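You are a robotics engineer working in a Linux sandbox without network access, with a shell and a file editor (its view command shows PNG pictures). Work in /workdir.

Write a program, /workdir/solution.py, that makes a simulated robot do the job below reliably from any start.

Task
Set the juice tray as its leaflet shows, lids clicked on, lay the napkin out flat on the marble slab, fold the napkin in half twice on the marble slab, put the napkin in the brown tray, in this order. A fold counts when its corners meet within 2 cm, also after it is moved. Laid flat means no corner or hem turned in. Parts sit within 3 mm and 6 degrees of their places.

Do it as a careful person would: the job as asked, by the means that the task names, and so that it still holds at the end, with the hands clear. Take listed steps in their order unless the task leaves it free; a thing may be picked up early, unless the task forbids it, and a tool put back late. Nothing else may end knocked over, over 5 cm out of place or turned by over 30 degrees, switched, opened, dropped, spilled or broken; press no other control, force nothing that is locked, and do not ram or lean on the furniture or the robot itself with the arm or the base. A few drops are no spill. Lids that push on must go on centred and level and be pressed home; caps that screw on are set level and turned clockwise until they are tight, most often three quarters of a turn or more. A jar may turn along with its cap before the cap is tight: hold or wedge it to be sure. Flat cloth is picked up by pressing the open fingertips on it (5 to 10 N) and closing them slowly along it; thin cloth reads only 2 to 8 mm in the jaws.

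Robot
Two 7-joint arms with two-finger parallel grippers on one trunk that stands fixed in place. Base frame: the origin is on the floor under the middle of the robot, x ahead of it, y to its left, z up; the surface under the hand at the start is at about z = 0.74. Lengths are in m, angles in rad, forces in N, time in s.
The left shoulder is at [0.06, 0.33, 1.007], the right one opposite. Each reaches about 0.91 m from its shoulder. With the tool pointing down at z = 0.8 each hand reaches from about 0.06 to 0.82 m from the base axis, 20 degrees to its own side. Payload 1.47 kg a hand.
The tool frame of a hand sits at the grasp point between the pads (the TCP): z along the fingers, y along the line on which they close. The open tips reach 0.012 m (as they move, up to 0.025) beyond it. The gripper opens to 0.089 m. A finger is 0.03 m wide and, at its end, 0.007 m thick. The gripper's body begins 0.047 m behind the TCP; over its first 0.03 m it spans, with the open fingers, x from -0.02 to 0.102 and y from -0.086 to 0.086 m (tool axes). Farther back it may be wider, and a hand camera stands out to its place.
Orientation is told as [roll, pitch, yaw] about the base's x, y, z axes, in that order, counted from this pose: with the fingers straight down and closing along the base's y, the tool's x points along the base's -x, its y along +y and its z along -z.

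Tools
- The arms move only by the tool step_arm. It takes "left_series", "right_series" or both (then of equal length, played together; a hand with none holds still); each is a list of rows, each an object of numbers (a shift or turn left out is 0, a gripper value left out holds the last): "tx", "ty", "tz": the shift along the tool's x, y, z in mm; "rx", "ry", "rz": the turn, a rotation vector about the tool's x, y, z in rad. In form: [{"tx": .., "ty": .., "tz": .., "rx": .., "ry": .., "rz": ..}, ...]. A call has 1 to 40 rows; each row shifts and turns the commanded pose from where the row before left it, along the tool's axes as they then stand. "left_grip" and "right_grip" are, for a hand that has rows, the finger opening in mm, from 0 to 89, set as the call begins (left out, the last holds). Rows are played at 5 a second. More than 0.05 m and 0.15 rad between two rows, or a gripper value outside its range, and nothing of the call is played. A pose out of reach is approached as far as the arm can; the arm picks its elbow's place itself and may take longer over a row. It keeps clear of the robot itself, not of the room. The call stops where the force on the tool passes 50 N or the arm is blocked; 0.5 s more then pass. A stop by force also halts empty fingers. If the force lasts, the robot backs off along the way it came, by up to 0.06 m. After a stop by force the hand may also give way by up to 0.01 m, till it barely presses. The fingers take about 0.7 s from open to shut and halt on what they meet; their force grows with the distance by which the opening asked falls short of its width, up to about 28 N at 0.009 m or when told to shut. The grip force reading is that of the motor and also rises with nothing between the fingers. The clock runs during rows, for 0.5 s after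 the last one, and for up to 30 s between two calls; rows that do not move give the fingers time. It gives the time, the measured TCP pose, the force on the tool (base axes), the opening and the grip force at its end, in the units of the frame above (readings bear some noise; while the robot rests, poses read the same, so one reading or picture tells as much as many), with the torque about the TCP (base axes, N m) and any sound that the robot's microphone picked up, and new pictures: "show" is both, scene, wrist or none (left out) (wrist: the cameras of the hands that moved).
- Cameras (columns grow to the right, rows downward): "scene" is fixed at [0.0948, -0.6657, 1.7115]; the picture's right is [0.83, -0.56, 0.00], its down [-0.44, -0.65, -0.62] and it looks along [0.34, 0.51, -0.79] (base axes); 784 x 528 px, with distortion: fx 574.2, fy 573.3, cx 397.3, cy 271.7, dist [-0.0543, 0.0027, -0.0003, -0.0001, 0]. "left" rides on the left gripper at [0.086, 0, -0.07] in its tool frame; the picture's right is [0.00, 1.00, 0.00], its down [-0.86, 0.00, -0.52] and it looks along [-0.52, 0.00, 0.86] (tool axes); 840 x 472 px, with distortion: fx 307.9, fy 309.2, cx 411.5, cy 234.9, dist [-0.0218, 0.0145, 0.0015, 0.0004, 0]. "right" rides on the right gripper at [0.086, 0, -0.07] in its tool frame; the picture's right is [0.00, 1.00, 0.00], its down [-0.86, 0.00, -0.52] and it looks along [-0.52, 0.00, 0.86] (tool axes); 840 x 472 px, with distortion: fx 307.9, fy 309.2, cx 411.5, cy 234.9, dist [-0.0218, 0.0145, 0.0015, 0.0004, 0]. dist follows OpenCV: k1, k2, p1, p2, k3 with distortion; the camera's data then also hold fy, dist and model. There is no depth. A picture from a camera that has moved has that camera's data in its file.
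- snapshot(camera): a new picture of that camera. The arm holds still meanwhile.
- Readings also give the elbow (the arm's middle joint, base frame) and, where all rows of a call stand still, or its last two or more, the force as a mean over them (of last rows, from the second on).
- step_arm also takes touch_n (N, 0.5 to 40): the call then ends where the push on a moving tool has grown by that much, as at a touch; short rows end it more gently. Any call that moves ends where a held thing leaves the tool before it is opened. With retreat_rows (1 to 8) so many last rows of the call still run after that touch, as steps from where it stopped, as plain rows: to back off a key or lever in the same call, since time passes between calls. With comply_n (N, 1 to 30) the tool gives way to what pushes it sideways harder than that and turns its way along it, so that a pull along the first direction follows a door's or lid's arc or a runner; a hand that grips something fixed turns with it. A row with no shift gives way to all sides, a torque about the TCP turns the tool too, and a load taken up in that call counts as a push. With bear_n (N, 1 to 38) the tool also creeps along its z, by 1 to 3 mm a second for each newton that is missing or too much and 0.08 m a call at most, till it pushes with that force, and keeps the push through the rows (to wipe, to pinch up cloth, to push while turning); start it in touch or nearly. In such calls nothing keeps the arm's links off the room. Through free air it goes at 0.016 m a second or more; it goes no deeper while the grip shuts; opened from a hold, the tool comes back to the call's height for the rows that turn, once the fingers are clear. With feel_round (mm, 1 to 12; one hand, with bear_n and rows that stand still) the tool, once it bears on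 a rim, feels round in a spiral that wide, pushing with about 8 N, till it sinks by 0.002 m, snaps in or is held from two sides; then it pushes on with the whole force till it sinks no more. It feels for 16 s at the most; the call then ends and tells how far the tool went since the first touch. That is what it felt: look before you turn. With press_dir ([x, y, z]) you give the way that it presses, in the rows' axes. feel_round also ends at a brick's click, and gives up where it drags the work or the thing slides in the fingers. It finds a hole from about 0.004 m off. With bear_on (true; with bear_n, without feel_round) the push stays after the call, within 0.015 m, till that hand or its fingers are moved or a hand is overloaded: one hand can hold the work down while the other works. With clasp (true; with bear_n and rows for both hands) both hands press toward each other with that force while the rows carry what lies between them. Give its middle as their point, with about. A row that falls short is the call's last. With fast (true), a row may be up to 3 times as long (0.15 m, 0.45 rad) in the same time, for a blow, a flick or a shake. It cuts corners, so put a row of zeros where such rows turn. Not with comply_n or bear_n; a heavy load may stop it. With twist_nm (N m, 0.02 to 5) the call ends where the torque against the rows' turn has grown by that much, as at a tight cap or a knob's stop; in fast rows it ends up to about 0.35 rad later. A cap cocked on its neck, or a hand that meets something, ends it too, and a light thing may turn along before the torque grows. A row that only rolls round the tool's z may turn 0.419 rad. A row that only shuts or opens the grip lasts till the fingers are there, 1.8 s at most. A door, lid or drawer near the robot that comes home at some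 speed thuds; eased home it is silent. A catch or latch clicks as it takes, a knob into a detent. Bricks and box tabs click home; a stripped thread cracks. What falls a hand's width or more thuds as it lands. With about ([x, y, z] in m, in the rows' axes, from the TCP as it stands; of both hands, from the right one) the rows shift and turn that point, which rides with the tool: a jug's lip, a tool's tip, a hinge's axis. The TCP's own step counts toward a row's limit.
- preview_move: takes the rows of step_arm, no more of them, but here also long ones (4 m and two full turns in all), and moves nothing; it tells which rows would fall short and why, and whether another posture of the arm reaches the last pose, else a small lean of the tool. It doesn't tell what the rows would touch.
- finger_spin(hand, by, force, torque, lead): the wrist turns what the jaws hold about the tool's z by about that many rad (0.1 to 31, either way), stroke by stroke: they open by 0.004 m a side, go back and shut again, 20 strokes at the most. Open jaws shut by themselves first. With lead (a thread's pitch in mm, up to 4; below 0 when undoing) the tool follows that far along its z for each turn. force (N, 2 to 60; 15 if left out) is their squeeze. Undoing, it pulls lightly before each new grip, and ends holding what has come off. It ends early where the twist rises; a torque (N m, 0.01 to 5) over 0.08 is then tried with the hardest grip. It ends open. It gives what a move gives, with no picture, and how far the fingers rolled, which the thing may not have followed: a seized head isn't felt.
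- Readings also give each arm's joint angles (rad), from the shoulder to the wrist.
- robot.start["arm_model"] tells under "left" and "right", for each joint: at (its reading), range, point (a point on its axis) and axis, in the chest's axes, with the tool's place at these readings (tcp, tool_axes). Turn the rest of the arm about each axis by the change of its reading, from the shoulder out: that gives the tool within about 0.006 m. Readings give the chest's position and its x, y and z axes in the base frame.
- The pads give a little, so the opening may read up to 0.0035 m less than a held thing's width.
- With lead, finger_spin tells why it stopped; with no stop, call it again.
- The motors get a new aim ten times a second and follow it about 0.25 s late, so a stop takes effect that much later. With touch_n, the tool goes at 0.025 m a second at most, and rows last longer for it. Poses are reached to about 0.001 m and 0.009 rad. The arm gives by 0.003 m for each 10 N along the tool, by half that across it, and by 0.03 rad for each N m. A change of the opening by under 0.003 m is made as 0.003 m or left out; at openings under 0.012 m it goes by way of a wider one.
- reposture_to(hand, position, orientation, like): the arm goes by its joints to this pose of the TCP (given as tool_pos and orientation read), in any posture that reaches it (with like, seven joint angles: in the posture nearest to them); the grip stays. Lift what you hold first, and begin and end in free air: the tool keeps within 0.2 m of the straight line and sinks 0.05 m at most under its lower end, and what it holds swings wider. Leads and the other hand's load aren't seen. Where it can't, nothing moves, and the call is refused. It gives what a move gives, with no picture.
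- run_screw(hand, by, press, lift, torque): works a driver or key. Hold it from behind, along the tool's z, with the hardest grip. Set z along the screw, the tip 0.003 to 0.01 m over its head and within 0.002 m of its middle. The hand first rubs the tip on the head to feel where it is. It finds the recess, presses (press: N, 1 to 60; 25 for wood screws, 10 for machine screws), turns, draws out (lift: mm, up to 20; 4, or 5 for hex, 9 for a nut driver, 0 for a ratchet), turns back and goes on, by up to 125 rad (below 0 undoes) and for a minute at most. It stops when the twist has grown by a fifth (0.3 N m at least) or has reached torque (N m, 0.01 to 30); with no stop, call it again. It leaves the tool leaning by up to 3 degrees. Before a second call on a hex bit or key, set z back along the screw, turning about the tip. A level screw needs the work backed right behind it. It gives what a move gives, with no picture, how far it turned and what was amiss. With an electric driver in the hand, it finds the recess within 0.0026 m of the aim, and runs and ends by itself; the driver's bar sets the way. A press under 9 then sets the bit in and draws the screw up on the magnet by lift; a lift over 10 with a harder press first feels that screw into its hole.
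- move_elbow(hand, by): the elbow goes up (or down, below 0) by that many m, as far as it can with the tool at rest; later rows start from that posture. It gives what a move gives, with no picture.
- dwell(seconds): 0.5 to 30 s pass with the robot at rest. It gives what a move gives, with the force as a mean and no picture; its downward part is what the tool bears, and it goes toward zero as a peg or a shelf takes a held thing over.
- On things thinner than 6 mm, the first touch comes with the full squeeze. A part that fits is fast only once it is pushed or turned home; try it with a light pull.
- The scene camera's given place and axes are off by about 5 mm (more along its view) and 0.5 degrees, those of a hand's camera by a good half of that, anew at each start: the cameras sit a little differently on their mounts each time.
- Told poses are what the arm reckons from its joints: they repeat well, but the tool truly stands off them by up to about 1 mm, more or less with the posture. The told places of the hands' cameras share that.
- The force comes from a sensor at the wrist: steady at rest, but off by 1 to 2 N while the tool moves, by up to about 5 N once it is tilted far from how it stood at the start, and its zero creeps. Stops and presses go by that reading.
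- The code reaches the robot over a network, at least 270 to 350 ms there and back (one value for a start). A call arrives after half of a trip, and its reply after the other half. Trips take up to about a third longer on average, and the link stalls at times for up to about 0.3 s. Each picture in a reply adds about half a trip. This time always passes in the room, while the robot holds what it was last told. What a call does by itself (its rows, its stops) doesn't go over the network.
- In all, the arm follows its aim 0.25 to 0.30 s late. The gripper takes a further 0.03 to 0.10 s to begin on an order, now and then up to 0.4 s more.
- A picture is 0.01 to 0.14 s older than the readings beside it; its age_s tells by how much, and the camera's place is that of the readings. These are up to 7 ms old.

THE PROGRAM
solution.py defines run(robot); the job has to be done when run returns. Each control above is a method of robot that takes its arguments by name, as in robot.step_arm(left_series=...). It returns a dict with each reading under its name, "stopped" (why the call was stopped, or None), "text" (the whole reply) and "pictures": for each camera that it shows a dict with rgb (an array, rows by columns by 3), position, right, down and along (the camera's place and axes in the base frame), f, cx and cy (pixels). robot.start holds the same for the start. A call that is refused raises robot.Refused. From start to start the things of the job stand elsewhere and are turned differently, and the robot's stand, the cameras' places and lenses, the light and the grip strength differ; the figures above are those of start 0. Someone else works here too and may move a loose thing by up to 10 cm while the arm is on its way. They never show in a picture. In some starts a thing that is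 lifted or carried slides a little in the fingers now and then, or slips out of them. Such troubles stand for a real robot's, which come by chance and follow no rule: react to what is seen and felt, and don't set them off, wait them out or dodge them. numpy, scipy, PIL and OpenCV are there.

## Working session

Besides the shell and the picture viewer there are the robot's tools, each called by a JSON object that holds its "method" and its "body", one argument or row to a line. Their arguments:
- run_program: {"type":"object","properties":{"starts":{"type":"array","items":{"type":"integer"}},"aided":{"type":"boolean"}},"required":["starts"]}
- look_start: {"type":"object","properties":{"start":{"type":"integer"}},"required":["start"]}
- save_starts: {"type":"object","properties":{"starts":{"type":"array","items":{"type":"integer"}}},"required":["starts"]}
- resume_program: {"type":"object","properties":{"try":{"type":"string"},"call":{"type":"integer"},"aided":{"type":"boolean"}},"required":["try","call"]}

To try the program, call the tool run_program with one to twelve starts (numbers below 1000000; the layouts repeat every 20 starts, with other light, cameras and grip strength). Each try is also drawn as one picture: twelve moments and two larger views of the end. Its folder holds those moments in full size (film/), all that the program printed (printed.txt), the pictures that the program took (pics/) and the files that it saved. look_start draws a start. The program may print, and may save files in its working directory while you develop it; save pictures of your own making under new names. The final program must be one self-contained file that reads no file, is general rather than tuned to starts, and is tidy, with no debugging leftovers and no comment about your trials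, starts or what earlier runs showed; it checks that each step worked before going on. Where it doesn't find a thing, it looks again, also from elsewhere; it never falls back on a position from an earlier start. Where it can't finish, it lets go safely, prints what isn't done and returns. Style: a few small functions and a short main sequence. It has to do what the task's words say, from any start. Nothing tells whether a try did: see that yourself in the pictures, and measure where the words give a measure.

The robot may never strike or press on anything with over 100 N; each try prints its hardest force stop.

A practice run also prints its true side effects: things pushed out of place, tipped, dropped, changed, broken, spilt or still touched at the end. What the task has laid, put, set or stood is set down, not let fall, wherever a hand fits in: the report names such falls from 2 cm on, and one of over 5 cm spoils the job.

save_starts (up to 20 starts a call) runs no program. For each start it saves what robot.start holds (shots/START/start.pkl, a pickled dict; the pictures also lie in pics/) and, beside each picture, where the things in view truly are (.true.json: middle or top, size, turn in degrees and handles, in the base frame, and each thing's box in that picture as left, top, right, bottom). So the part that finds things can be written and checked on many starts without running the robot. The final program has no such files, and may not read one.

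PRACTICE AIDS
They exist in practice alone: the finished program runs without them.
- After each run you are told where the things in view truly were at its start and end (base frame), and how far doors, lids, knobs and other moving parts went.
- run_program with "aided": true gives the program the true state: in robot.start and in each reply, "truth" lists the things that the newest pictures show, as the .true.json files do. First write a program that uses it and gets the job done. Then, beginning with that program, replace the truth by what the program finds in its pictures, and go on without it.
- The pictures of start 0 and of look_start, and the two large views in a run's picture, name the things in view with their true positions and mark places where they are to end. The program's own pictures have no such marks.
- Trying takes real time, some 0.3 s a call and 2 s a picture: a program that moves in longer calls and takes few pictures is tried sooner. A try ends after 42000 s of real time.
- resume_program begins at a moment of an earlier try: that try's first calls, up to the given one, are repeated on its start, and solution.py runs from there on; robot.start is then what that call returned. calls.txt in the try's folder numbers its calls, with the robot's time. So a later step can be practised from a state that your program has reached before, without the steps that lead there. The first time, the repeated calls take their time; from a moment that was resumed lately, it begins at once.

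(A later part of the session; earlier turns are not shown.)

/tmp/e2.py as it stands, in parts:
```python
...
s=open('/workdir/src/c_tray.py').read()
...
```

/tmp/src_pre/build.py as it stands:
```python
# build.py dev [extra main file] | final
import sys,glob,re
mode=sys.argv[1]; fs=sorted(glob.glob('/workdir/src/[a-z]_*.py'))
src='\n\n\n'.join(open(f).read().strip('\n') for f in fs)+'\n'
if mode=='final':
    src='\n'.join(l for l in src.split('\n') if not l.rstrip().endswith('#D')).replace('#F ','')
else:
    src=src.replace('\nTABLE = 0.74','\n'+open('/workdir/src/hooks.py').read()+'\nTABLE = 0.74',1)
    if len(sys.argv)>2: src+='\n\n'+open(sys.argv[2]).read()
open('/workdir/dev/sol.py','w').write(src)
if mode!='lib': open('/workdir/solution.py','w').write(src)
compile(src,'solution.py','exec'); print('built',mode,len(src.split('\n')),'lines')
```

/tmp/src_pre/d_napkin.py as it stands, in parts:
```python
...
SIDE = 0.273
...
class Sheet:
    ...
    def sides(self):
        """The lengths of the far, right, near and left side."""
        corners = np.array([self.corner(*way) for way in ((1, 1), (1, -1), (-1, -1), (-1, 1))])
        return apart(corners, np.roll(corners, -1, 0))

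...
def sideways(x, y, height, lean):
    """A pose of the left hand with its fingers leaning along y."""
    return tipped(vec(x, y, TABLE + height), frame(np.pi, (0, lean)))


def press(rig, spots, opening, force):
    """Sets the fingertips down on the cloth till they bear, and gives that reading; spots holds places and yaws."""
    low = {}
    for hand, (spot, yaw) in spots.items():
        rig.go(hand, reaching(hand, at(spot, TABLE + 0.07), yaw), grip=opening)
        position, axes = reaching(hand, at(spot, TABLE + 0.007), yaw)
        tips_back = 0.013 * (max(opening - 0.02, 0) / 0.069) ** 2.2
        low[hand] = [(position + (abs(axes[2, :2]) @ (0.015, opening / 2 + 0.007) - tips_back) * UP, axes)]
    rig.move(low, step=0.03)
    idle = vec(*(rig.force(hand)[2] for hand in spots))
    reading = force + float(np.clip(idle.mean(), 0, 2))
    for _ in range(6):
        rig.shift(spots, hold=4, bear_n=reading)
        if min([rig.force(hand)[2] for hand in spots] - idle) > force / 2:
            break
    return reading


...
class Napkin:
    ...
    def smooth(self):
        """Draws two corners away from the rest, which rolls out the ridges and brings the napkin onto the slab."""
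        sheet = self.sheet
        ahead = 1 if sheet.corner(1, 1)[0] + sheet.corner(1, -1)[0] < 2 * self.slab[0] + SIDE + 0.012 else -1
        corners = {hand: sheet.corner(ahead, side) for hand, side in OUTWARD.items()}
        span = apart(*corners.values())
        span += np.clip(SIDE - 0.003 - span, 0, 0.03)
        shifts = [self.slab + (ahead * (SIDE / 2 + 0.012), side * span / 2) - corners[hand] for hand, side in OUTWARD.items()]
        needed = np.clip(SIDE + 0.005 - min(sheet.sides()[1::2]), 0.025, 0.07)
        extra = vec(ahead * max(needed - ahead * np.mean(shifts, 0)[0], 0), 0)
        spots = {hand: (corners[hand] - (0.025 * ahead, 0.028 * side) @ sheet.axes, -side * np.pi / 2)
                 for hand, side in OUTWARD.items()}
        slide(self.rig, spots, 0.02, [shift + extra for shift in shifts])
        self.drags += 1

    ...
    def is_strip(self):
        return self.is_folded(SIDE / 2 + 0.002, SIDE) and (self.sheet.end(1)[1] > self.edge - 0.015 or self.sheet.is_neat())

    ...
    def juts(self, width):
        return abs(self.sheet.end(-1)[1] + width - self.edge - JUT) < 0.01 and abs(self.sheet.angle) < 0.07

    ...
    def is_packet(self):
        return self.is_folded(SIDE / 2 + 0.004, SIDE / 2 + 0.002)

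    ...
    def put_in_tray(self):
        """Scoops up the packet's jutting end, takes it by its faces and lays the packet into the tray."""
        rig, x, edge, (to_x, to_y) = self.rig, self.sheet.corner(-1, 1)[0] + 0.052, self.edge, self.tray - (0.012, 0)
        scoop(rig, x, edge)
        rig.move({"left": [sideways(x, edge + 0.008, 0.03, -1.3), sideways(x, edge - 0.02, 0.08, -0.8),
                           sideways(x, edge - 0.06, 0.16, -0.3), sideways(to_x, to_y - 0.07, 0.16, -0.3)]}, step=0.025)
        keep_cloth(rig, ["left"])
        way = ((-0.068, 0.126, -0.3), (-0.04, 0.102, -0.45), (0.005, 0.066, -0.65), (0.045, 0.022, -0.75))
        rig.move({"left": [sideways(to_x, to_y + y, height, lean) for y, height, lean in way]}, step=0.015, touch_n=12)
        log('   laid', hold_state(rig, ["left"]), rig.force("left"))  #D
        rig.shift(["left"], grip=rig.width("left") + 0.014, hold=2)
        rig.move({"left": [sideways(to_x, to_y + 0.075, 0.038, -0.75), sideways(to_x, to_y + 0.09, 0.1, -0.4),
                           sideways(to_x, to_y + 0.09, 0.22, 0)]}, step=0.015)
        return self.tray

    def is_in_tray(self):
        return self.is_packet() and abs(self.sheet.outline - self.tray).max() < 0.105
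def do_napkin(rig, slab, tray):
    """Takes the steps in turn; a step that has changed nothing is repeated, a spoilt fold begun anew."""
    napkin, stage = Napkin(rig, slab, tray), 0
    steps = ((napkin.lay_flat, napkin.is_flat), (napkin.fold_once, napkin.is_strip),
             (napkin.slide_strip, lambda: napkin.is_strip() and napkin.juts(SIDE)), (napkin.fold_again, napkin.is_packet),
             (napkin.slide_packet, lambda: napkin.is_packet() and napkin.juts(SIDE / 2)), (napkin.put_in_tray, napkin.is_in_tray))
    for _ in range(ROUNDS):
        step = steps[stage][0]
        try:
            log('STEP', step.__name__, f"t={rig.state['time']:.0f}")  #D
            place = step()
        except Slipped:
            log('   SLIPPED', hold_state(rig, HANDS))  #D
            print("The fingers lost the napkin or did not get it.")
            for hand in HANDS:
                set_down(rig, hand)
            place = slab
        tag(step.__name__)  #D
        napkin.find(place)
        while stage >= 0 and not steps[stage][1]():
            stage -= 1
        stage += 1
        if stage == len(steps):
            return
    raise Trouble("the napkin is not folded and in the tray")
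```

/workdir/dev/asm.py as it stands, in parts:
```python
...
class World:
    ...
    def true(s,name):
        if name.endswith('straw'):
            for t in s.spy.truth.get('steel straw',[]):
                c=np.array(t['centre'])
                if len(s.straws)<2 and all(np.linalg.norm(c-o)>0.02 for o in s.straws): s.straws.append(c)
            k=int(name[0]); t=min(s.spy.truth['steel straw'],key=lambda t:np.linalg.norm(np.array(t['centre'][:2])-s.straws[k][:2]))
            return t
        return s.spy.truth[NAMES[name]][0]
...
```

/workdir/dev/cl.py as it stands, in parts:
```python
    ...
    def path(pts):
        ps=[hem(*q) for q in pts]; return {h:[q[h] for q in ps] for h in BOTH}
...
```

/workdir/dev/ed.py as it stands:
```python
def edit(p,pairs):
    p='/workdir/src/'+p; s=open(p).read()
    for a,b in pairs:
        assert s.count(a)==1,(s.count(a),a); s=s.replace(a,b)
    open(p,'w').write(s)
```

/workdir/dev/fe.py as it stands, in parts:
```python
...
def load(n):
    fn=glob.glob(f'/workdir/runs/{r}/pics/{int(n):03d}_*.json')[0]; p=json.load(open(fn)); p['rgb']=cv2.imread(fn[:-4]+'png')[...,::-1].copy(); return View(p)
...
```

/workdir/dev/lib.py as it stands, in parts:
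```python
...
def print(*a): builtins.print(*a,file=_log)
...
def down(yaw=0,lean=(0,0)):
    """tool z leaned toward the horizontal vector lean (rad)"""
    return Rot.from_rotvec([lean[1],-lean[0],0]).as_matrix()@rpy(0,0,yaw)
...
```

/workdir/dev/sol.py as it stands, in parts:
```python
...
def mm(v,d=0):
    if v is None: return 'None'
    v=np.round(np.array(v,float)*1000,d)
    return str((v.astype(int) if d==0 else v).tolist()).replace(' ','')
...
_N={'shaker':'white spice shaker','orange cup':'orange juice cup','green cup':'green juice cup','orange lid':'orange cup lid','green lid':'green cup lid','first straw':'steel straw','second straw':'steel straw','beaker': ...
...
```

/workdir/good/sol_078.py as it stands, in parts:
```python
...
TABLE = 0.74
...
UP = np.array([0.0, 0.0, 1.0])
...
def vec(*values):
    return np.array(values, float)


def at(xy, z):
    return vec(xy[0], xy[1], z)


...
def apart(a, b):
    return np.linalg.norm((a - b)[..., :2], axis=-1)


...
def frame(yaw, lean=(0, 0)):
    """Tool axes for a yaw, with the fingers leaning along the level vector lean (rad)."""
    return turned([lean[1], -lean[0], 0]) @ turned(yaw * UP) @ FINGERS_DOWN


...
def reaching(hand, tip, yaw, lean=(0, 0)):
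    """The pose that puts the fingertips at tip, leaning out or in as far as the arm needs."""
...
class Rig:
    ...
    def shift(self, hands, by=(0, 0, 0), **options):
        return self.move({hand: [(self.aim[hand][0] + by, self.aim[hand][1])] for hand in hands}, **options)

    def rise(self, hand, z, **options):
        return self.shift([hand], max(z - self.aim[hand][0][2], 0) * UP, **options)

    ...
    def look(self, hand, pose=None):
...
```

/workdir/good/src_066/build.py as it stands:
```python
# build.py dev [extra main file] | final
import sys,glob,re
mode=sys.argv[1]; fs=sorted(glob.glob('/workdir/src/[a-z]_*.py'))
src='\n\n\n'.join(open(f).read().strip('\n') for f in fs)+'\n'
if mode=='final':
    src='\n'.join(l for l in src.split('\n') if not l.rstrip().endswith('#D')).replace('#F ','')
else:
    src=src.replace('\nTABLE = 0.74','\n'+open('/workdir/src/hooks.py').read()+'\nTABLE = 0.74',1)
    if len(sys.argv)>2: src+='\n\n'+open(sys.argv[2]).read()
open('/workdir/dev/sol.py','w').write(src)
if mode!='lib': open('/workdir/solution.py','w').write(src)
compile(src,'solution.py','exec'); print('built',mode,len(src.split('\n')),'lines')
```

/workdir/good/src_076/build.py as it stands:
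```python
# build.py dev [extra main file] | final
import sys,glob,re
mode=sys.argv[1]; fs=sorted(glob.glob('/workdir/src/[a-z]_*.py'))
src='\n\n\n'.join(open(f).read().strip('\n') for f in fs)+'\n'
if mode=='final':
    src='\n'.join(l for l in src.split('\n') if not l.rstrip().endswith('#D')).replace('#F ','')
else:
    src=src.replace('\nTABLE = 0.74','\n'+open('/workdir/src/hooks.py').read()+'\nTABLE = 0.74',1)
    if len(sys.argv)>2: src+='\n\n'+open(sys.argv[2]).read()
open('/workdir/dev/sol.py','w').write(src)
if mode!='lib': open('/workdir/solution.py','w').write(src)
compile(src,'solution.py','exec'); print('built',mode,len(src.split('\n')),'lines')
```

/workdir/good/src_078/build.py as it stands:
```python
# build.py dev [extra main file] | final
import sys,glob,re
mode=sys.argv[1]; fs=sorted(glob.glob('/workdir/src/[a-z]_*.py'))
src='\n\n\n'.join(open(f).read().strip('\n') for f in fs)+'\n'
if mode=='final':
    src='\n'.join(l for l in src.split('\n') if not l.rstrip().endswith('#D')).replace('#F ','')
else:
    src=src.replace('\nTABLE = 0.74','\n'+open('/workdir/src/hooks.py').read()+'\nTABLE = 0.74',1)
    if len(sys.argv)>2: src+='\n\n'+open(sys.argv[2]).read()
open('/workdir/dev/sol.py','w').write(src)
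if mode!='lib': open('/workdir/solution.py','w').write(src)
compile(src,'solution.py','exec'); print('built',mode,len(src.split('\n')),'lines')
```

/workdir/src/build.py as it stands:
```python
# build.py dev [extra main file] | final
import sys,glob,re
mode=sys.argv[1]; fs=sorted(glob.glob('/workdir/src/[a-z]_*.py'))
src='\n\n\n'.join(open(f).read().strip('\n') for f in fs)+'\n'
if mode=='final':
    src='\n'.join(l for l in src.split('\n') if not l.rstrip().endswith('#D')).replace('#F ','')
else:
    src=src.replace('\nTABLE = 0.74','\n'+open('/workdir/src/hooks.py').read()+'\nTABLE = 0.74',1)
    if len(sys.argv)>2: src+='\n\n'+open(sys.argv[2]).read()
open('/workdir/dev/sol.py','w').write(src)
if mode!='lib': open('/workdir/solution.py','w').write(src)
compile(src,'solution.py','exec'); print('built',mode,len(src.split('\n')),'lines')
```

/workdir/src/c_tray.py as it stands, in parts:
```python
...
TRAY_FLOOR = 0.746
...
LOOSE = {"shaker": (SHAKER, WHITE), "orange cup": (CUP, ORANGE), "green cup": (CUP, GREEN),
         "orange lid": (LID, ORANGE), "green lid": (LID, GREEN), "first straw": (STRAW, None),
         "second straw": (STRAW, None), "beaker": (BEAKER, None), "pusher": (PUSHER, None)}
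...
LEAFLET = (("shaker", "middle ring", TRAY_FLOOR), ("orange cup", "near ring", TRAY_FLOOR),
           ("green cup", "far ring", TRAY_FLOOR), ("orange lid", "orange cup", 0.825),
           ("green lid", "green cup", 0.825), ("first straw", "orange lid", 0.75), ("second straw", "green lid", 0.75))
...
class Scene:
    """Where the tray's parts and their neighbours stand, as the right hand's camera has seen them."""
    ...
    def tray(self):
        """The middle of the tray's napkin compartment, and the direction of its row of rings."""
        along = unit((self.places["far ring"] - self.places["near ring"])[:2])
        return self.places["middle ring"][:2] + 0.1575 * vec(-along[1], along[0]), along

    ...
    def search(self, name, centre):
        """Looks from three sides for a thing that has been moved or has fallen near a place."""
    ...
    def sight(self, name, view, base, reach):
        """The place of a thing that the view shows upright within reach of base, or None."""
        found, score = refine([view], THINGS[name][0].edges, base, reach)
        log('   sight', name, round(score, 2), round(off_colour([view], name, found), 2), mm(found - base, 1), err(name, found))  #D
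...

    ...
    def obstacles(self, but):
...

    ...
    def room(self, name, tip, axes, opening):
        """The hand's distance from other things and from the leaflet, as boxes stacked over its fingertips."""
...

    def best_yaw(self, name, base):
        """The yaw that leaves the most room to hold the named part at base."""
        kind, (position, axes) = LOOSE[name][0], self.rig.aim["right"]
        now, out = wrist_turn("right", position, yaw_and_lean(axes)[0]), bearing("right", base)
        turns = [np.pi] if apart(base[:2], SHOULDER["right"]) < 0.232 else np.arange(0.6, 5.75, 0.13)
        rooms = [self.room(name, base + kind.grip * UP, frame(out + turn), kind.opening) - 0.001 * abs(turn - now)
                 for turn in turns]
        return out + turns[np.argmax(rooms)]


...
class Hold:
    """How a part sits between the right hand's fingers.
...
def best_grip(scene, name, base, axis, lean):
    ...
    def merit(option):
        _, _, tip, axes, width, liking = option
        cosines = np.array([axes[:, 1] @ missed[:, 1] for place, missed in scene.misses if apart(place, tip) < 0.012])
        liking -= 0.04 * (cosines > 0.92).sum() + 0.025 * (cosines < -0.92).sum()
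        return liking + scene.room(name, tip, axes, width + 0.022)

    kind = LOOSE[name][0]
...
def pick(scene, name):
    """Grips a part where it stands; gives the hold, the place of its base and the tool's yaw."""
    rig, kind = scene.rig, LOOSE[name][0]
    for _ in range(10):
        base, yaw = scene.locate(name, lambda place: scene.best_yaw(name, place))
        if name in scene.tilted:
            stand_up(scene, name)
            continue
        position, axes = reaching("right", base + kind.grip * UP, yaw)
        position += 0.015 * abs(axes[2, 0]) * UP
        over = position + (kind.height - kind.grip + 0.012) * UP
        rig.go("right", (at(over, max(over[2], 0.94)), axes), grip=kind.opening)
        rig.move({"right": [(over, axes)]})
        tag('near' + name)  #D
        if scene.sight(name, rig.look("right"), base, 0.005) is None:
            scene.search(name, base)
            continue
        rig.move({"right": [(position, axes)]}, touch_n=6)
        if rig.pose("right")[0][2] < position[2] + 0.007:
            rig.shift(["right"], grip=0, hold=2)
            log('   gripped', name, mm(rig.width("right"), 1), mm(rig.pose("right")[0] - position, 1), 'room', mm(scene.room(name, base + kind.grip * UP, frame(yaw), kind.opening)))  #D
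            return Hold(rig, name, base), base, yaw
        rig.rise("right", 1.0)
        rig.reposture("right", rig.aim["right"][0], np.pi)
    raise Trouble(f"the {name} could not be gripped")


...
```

View /workdir/dev/m1.png

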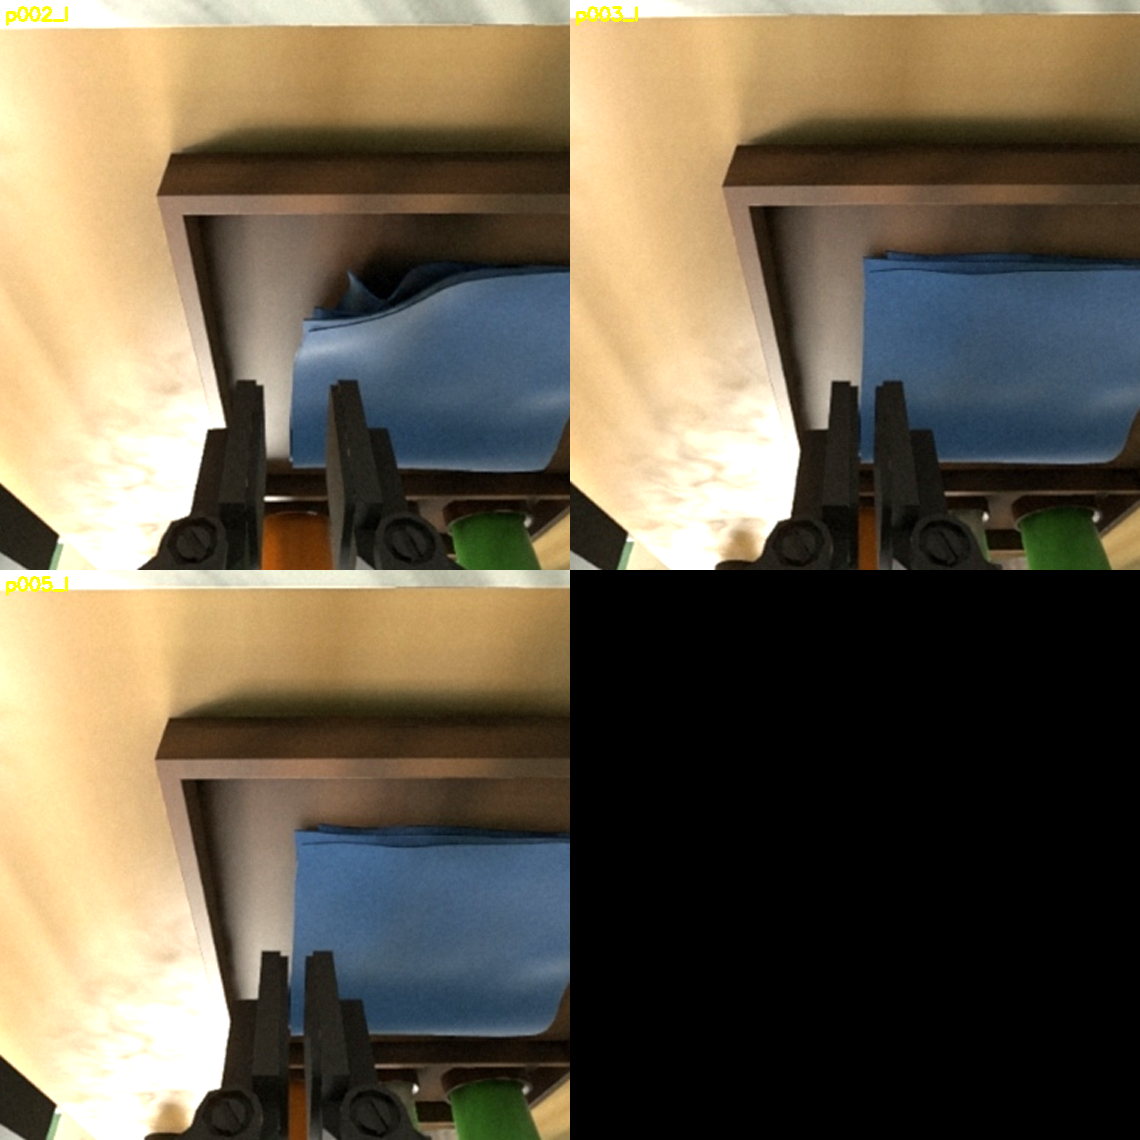

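```bash
cd /workdir; python - <<'E'
import sys; sys.path.insert(0,'dev')
from ed import edit
edit('d_napkin.py',[
('def press(rig, spots, opening, force):','def press(rig, spots, opening, force, ground=TABLE):'),
('reaching(hand, at(spot, TABLE + 0.07), yaw), grip=opening)','reaching(hand, at(spot, ground + 0.07), yaw), grip=opening)'),
('reaching(hand, at(spot, TABLE + 0.007), yaw)','reaching(hand, at(spot, ground + 0.007), yaw)'),
('''"""Scoops up the packet's jutting end, takes it by its faces and lays the packet into the tray."""''','''"""Takes the packet's jutting end by its faces, lays the packet into the tray and pats its corners down."""'''),
('''                           sideways(to_x, to_y + 0.09, 0.22, 0)]}, step=0.015)
''','''                           sideways(to_x, to_y + 0.09, 0.22, 0)]}, step=0.015)
        press(rig, {"left": (self.tray + (-0.036, 0.05), -np.pi / 2)}, 0.004, 3, TRAY_FLOOR)
        rig.shift(["left"], 0.05 * UP)
'''),
('''        sheet = self.sheet
        even = np.ptp(sheet.sides()) < 0.004 + 0.001 * (self.drags + self.pulls) and sheet.share > 0.95 - 0.004 * self.drags
''','''        sheet, efforts = self.sheet, self.spreads + self.drags + self.pulls
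        even = np.ptp(sheet.sides()) < 0.003 + 0.001 * efforts and sheet.share > 0.95 - 0.004 * self.drags
''')])
edit('c_tray.py',[
('''    def best_yaw(self, name, base):
        """The yaw that leaves the most room to hold the named part at base."""
        kind, (position, axes) = LOOSE[name][0], self.rig.aim["right"]
''','''    def missed(self, tip, axes):
        """How much a grip is to be shunned for being like those that missed at that place."""
        cosines = np.array([axes[:, 1] @ other[:, 1] for place, other in self.misses if apart(place, tip) < 0.012])
        return 0.04 * (cosines > 0.92).sum() + 0.025 * (cosines < -0.92).sum()

    def best_yaw(self, name, base):
        """The yaw that leaves the most room to hold the named part at base, and the camera a clear view of it."""
        def merit(turn):
            tip, axes = base + kind.grip * UP, frame(out + turn)
            hidden = any(top > base[2] + kind.height + 0.01 and apart(place, tip + 0.055 * axes[:, 0]) < radius + 0.015
                         for place, radius, top in self.obstacles(name))
            return self.room(name, tip, axes, kind.opening) - 0.006 * hidden - self.missed(tip, axes) / 4 - 0.001 * abs(turn - now)

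        kind, (position, axes) = LOOSE[name][0], self.rig.aim["right"]
'''),
('''        rooms = [self.room(name, base + kind.grip * UP, frame(out + turn), kind.opening) - 0.001 * abs(turn - now)
                 for turn in turns]
        return out + turns[np.argmax(rooms)]
''','''        return out + max(turns, key=merit)
'''),
('''        cosines = np.array([axes[:, 1] @ missed[:, 1] for place, missed in scene.misses if apart(place, tip) < 0.012])
        liking -= 0.04 * (cosines > 0.92).sum() + 0.025 * (cosines < -0.92).sum()
        return liking + scene.room(name, tip, axes, width + 0.022)
''','''        return liking - scene.missed(tip, axes) + scene.room(name, tip, axes, width + 0.022)
'''),
('''        if scene.sight(name, rig.look("right"), base, 0.005) is None:
            scene.search(name, base)
''','''        if scene.sight(name, rig.look("right"), base, 0.005) is None:
            scene.misses.append((base, axes))
            scene.search(name, base)
'''),
('''            return Hold(rig, name, base), base, yaw
        rig.rise("right", 1.0)
''','''            return Hold(rig, name, base), base, yaw
        scene.misses.append((base, axes))
        rig.rise("right", 1.0)
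''')])
E
python src/build.py lib; cd dev; cat > yw.py <<'E'
# compare yaw choices old/new on true layouts
from n1 import *
import importlib.util
sp=importlib.util.spec_from_file_location('old','/workdir/good/sol_078.py'); old=importlib.util.module_from_spec(sp); sys.modules['old']=old; sp.loader.exec_module(old)
class R: pass
def scene(m,pl,slab):
    r=R(); r.aim={'right':(vec(.4,-.2,1),frame(4.7))}; s=m.Scene(r,slab); s.places=dict(pl); return s
for i in list(range(20))+[144]:
    th={}; st=[]
    for c in ['scene','left','right']:
        for t in json.load(open(f'/workdir/shots/{i%20}/pics/000_{c}.true.json'))['things']:
            th[t['name']]=t
            if t['name']=='steel straw' and not any(np.allclose(t['centre'],q) for q in st): st.append(t['centre'])
    pl={n:at(th[sol._N[n]]['centre'],LOOSE[n][0].foot) for n in LOOSE if sol._N[n] in th and 'straw' not in n}
    for n,q in zip(('first straw','second straw'),st): pl[n]=at(q,0.748)
    if i==144: pl['shaker']=vec(.356,-.038,.74)
    slab=np.array(th['marble slab']['top'][:2]); pl.update({'near ring':at(slab+(.013,-.467),.746),'middle ring':at(slab+(.08,-.467),.746),'far ring':at(slab+(.145,-.467),.746)}); o=''
    for n,onto,level in LEAFLET:
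        if n not in pl: continue
        for w,b in (('',pl[n]),('@',at(pl[onto],level))):
            a,c=scene(old,pl,slab),scene(sol,pl,slab); ya,yc=a.best_yaw(n,b),c.best_yaw(n,b); k=LOOSE[n][0]
            if abs(ya-yc)>0.01: o+=f" {w}{n}: {ya:.1f}>{yc:.1f} room {mm(c.room(n,b+k.grip*UP,frame(ya),k.opening))}>{mm(c.room(n,b+k.grip*UP,frame(yc),k.opening))};"
        pl[n]=at(pl[onto],level)
    print(i,o)
E
python yw.py
```

```text
built lib 1554 lines
0  green lid: 1.3>1.2 room 35>35;
1 
2 
3 
4 
5  green lid: 1.6>5.0 room 27>24;
6 
7 
8  orange lid: 0.7>0.9 room 14>14;
9 
10 
11 
12 
13 
14 
15 
16  green lid: 1.4>1.0 room 35>35;
17 
18 
19 
144  shaker: 5.0>1.9 room 16>16;
```

```bash
cd /workdir && python src/build.py final && awk 'length>130' solution.py | wc -l; awk '{ if (length>m) m=length } END {print m}' solution.py; awk 'length>128 {print NR": "length}' solution.py
```

```text
built final 1404 lines
2
132
679: 131
791: 132
1371: 130
```

{"method": "run_program", "body": {
  "starts": [144]
}}

```text
start 144: the program ran to its end; ended at 868 s after 434 calls; force stops 0; side effects: none; picture: runs/083_start144/film.png
truly, at the start (base frame, m): white spice shaker middle [0.335, -0.13, 0.767], turned -156.0 degrees; green juice cup middle [0.336, 0.022, 0.782], turned 125.0 degrees; steel straw middle [0.505, -0.371, 0.82], turned -63.0 degrees; orange juice cup middle [0.308, -0.255, 0.782], turned 179.0 degrees; steel straw middle [0.544, -0.351, 0.82], turned -63.0 degrees; green cup lid middle [0.352, -0.345, 0.754], turned -109.0 degrees; orange cup lid middle [0.385, -0.253, 0.754], turned -102.0 degrees; napkin middle [0.6, 0.241, 0.759], its own corners [[0.69, 0.269, 0.758], [0.707, 0.205, 0.741], [0.58, 0.111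, 0.756], [0.558, 0.313, 0.761]], 34% lying open; marble slab top [0.465, 0.225, 0.74], turned -90.0 degrees; brown tray top [0.545, -0.085, 0.746], turned -90.0 degrees; steel straw holder middle [0.525, -0.361, 0.762], turned -63.0 degrees; green pusher middle [0.52, -0.46, 0.781], turned -90.0 degrees; brown tray middle [0.545, -0.14, 0.751], turned -90.0 degrees; green froth sieve middle [0.44, -0.455, 0.752], turned -90.0 degrees; red feed hopper middle [0.615, -0.475, 0.76], turned -90.0 degrees; black pulp beaker middle [0.355, -0.422, 0.767], turned -90.0 degrees
truly, at the end (base frame, m): white spice shaker middle [0.545, -0.241, 0.773], turned 171.0 degrees; green juice cup middle [0.61, -0.242, 0.788], turned 80.0 degrees; steel straw middle [0.478, -0.242, 0.822], turned -90.0 degrees; orange juice cup middle [0.478, -0.242, 0.788], turned 174.0 degrees; steel straw middle [0.61, -0.241, 0.822], turned -51.0 degrees; green cup lid middle [0.61, -0.242, 0.839], turned 143.0 degrees; orange cup lid middle [0.478, -0.242, 0.839], turned 101.0 degrees; napkin middle [0.538, -0.081, 0.749], its own corners [[0.473, -0.016, 0.747], [0.476, -0.014, 0.747], [0.474, -0.02, 0.752], [0.476, -0.018, 0.748]], 27% lying open; marble slab top [0.465, 0.225, 0.74], turned -90.0 degrees; brown tray top [0.545, -0.085, 0.746], turned -90.0 degrees; clear shot beaker middle [0.355, -0.507, 0.767], turned -90.0 degrees; black pulp beaker middle [0.355, -0.422, 0.767], turned -90.0 degrees; clear juicing bowl middle [0.38, -0.65, 0.767], turned -90.0 degrees; green froth sieve middle [0.44, -0.455, 0.752], turned -90.0 degrees; orange shaft seal middle [0.455, -0.535, 0.746], turned -90.0 degrees; green pusher middle [0.52, -0.46, 0.781], turned -90.0 degrees
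The tray is set and the folded napkin lies in it.
```

```bash
cd /workdir && awk 'length>124 {print NR": "$0}' solution.py
```

```text
421: SHAKER = Kind(np.r_[circle(10, 53.5, 16), arc(14.7, 42, 8), arc(14.7, 49.5, 8), arc(15, 0, 10), flanks((15, 5), (15, 38), 4)],
424:            np.r_[arc(25, 40, 8), circle(25.3, 85, 8), circle(22, 70, 8)], 0.027, 0.085, grip=0.055, opening=0.08, sink=0.036)
476:     SHAKER: Fallen([np.r_[arc(10, 53.5, 4), arc(14.7, 49.5, 4), arc(15, 42, 8), arc(15, 0, 8), flanks((15, 2), (15, 42), 8)]],
521:         scores = likeness(views, name, middles.reshape(-1, 3), axes.reshape(-1, 3)).reshape(len(middles), -1) - taken(middles)
679:             return self.room(name, tip, axes, kind.opening) - 0.006 * hidden - self.missed(tip, axes) / 4 - 0.001 * abs(turn - now)
766:     return max((way + grip for way in ways_up for yaw in yaws for grip in fallen_grips(name, *way, yaw, lean)), key=merit)[:5]
791:         return at(spot, TABLE + gap + upright * kind.height / 2 + np.sqrt(1.001 - upright ** 2) * kind.radius) - axes @ middle, axes
1003:         return max((unit(way) @ (way * self.size / 2 - self.axes @ (self.corner(*way) - self.middle)), heading(way @ self.axes))
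1046:     rig.go(hand, reaching(hand, at(centre - (0, 0.085 * side), TABLE + 0.25), -side * np.pi / 2, (0, 0.45 * side)), grip=OPEN)
1227:         shifts = [self.slab + (ahead * (SIDE / 2 + 0.012), side * span / 2) - corners[hand] for hand, side in OUTWARD.items()]
1283:         half, goal = apart(spots["left"][0], spots["right"][0]) / 2, vec(max(0.35, self.slab[0] - 0.145) + 0.025, self.slab[1])
1330:         rig.move({"left": [sideways(*(goal - (0, 0.035)), 0.018, 0.9), sideways(*(goal - (0, 0.05)), 0.1, 0.3)]}, step=0.015)
1371:              (napkin.slide_packet, lambda: napkin.is_packet() and napkin.juts(SIDE / 2)), (napkin.put_in_tray, napkin.is_in_tray))
```

```bash
cd /workdir && python - <<'E'
import sys; sys.path.insert(0,'dev')
from ed import edit
edit('c_tray.py',[
('''            return self.room(name, tip, axes, kind.opening) - 0.006 * hidden - self.missed(tip, axes) / 4 - 0.001 * abs(turn - now)
''','''            drawbacks = 0.006 * hidden + self.missed(tip, axes) / 4 + 0.001 * abs(turn - now)
            return self.room(name, tip, axes, kind.opening) - drawbacks
'''),
('''        return at(spot, TABLE + gap + upright * kind.height / 2 + np.sqrt(1.001 - upright ** 2) * kind.radius) - axes @ middle, axes
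''','''        hang = upright * kind.height / 2 + np.sqrt(1.001 - upright ** 2) * kind.radius
        return at(spot, TABLE + gap + hang) - axes @ middle, axes
''')])
edit('d_napkin.py',[
('''    steps = ((napkin.lay_flat, napkin.is_flat), (napkin.fold_once, napkin.is_strip),
             (napkin.slide_strip, lambda: napkin.is_strip() and napkin.juts(SIDE)), (napkin.fold_again, napkin.is_packet),
             (napkin.slide_packet, lambda: napkin.is_packet() and napkin.juts(SIDE / 2)), (napkin.put_in_tray, napkin.is_in_tray))
''','''    steps = ((napkin.lay_flat, napkin.is_flat),
             (napkin.fold_once, napkin.is_strip),
             (napkin.slide_strip, lambda: napkin.is_strip() and napkin.juts(SIDE)),
             (napkin.fold_again, napkin.is_packet),
             (napkin.slide_packet, lambda: napkin.is_packet() and napkin.juts(SIDE / 2)),
             (napkin.put_in_tray, napkin.is_in_tray))
''')])
E
python src/build.py final && python -c "import runpy; runpy.run_path('solution.py')" && mkdir -p good/src_084 && cp src/*.py good/src_084/ && cp solution.py good/sol_084.py
```

```text
built final 1409 lines
```

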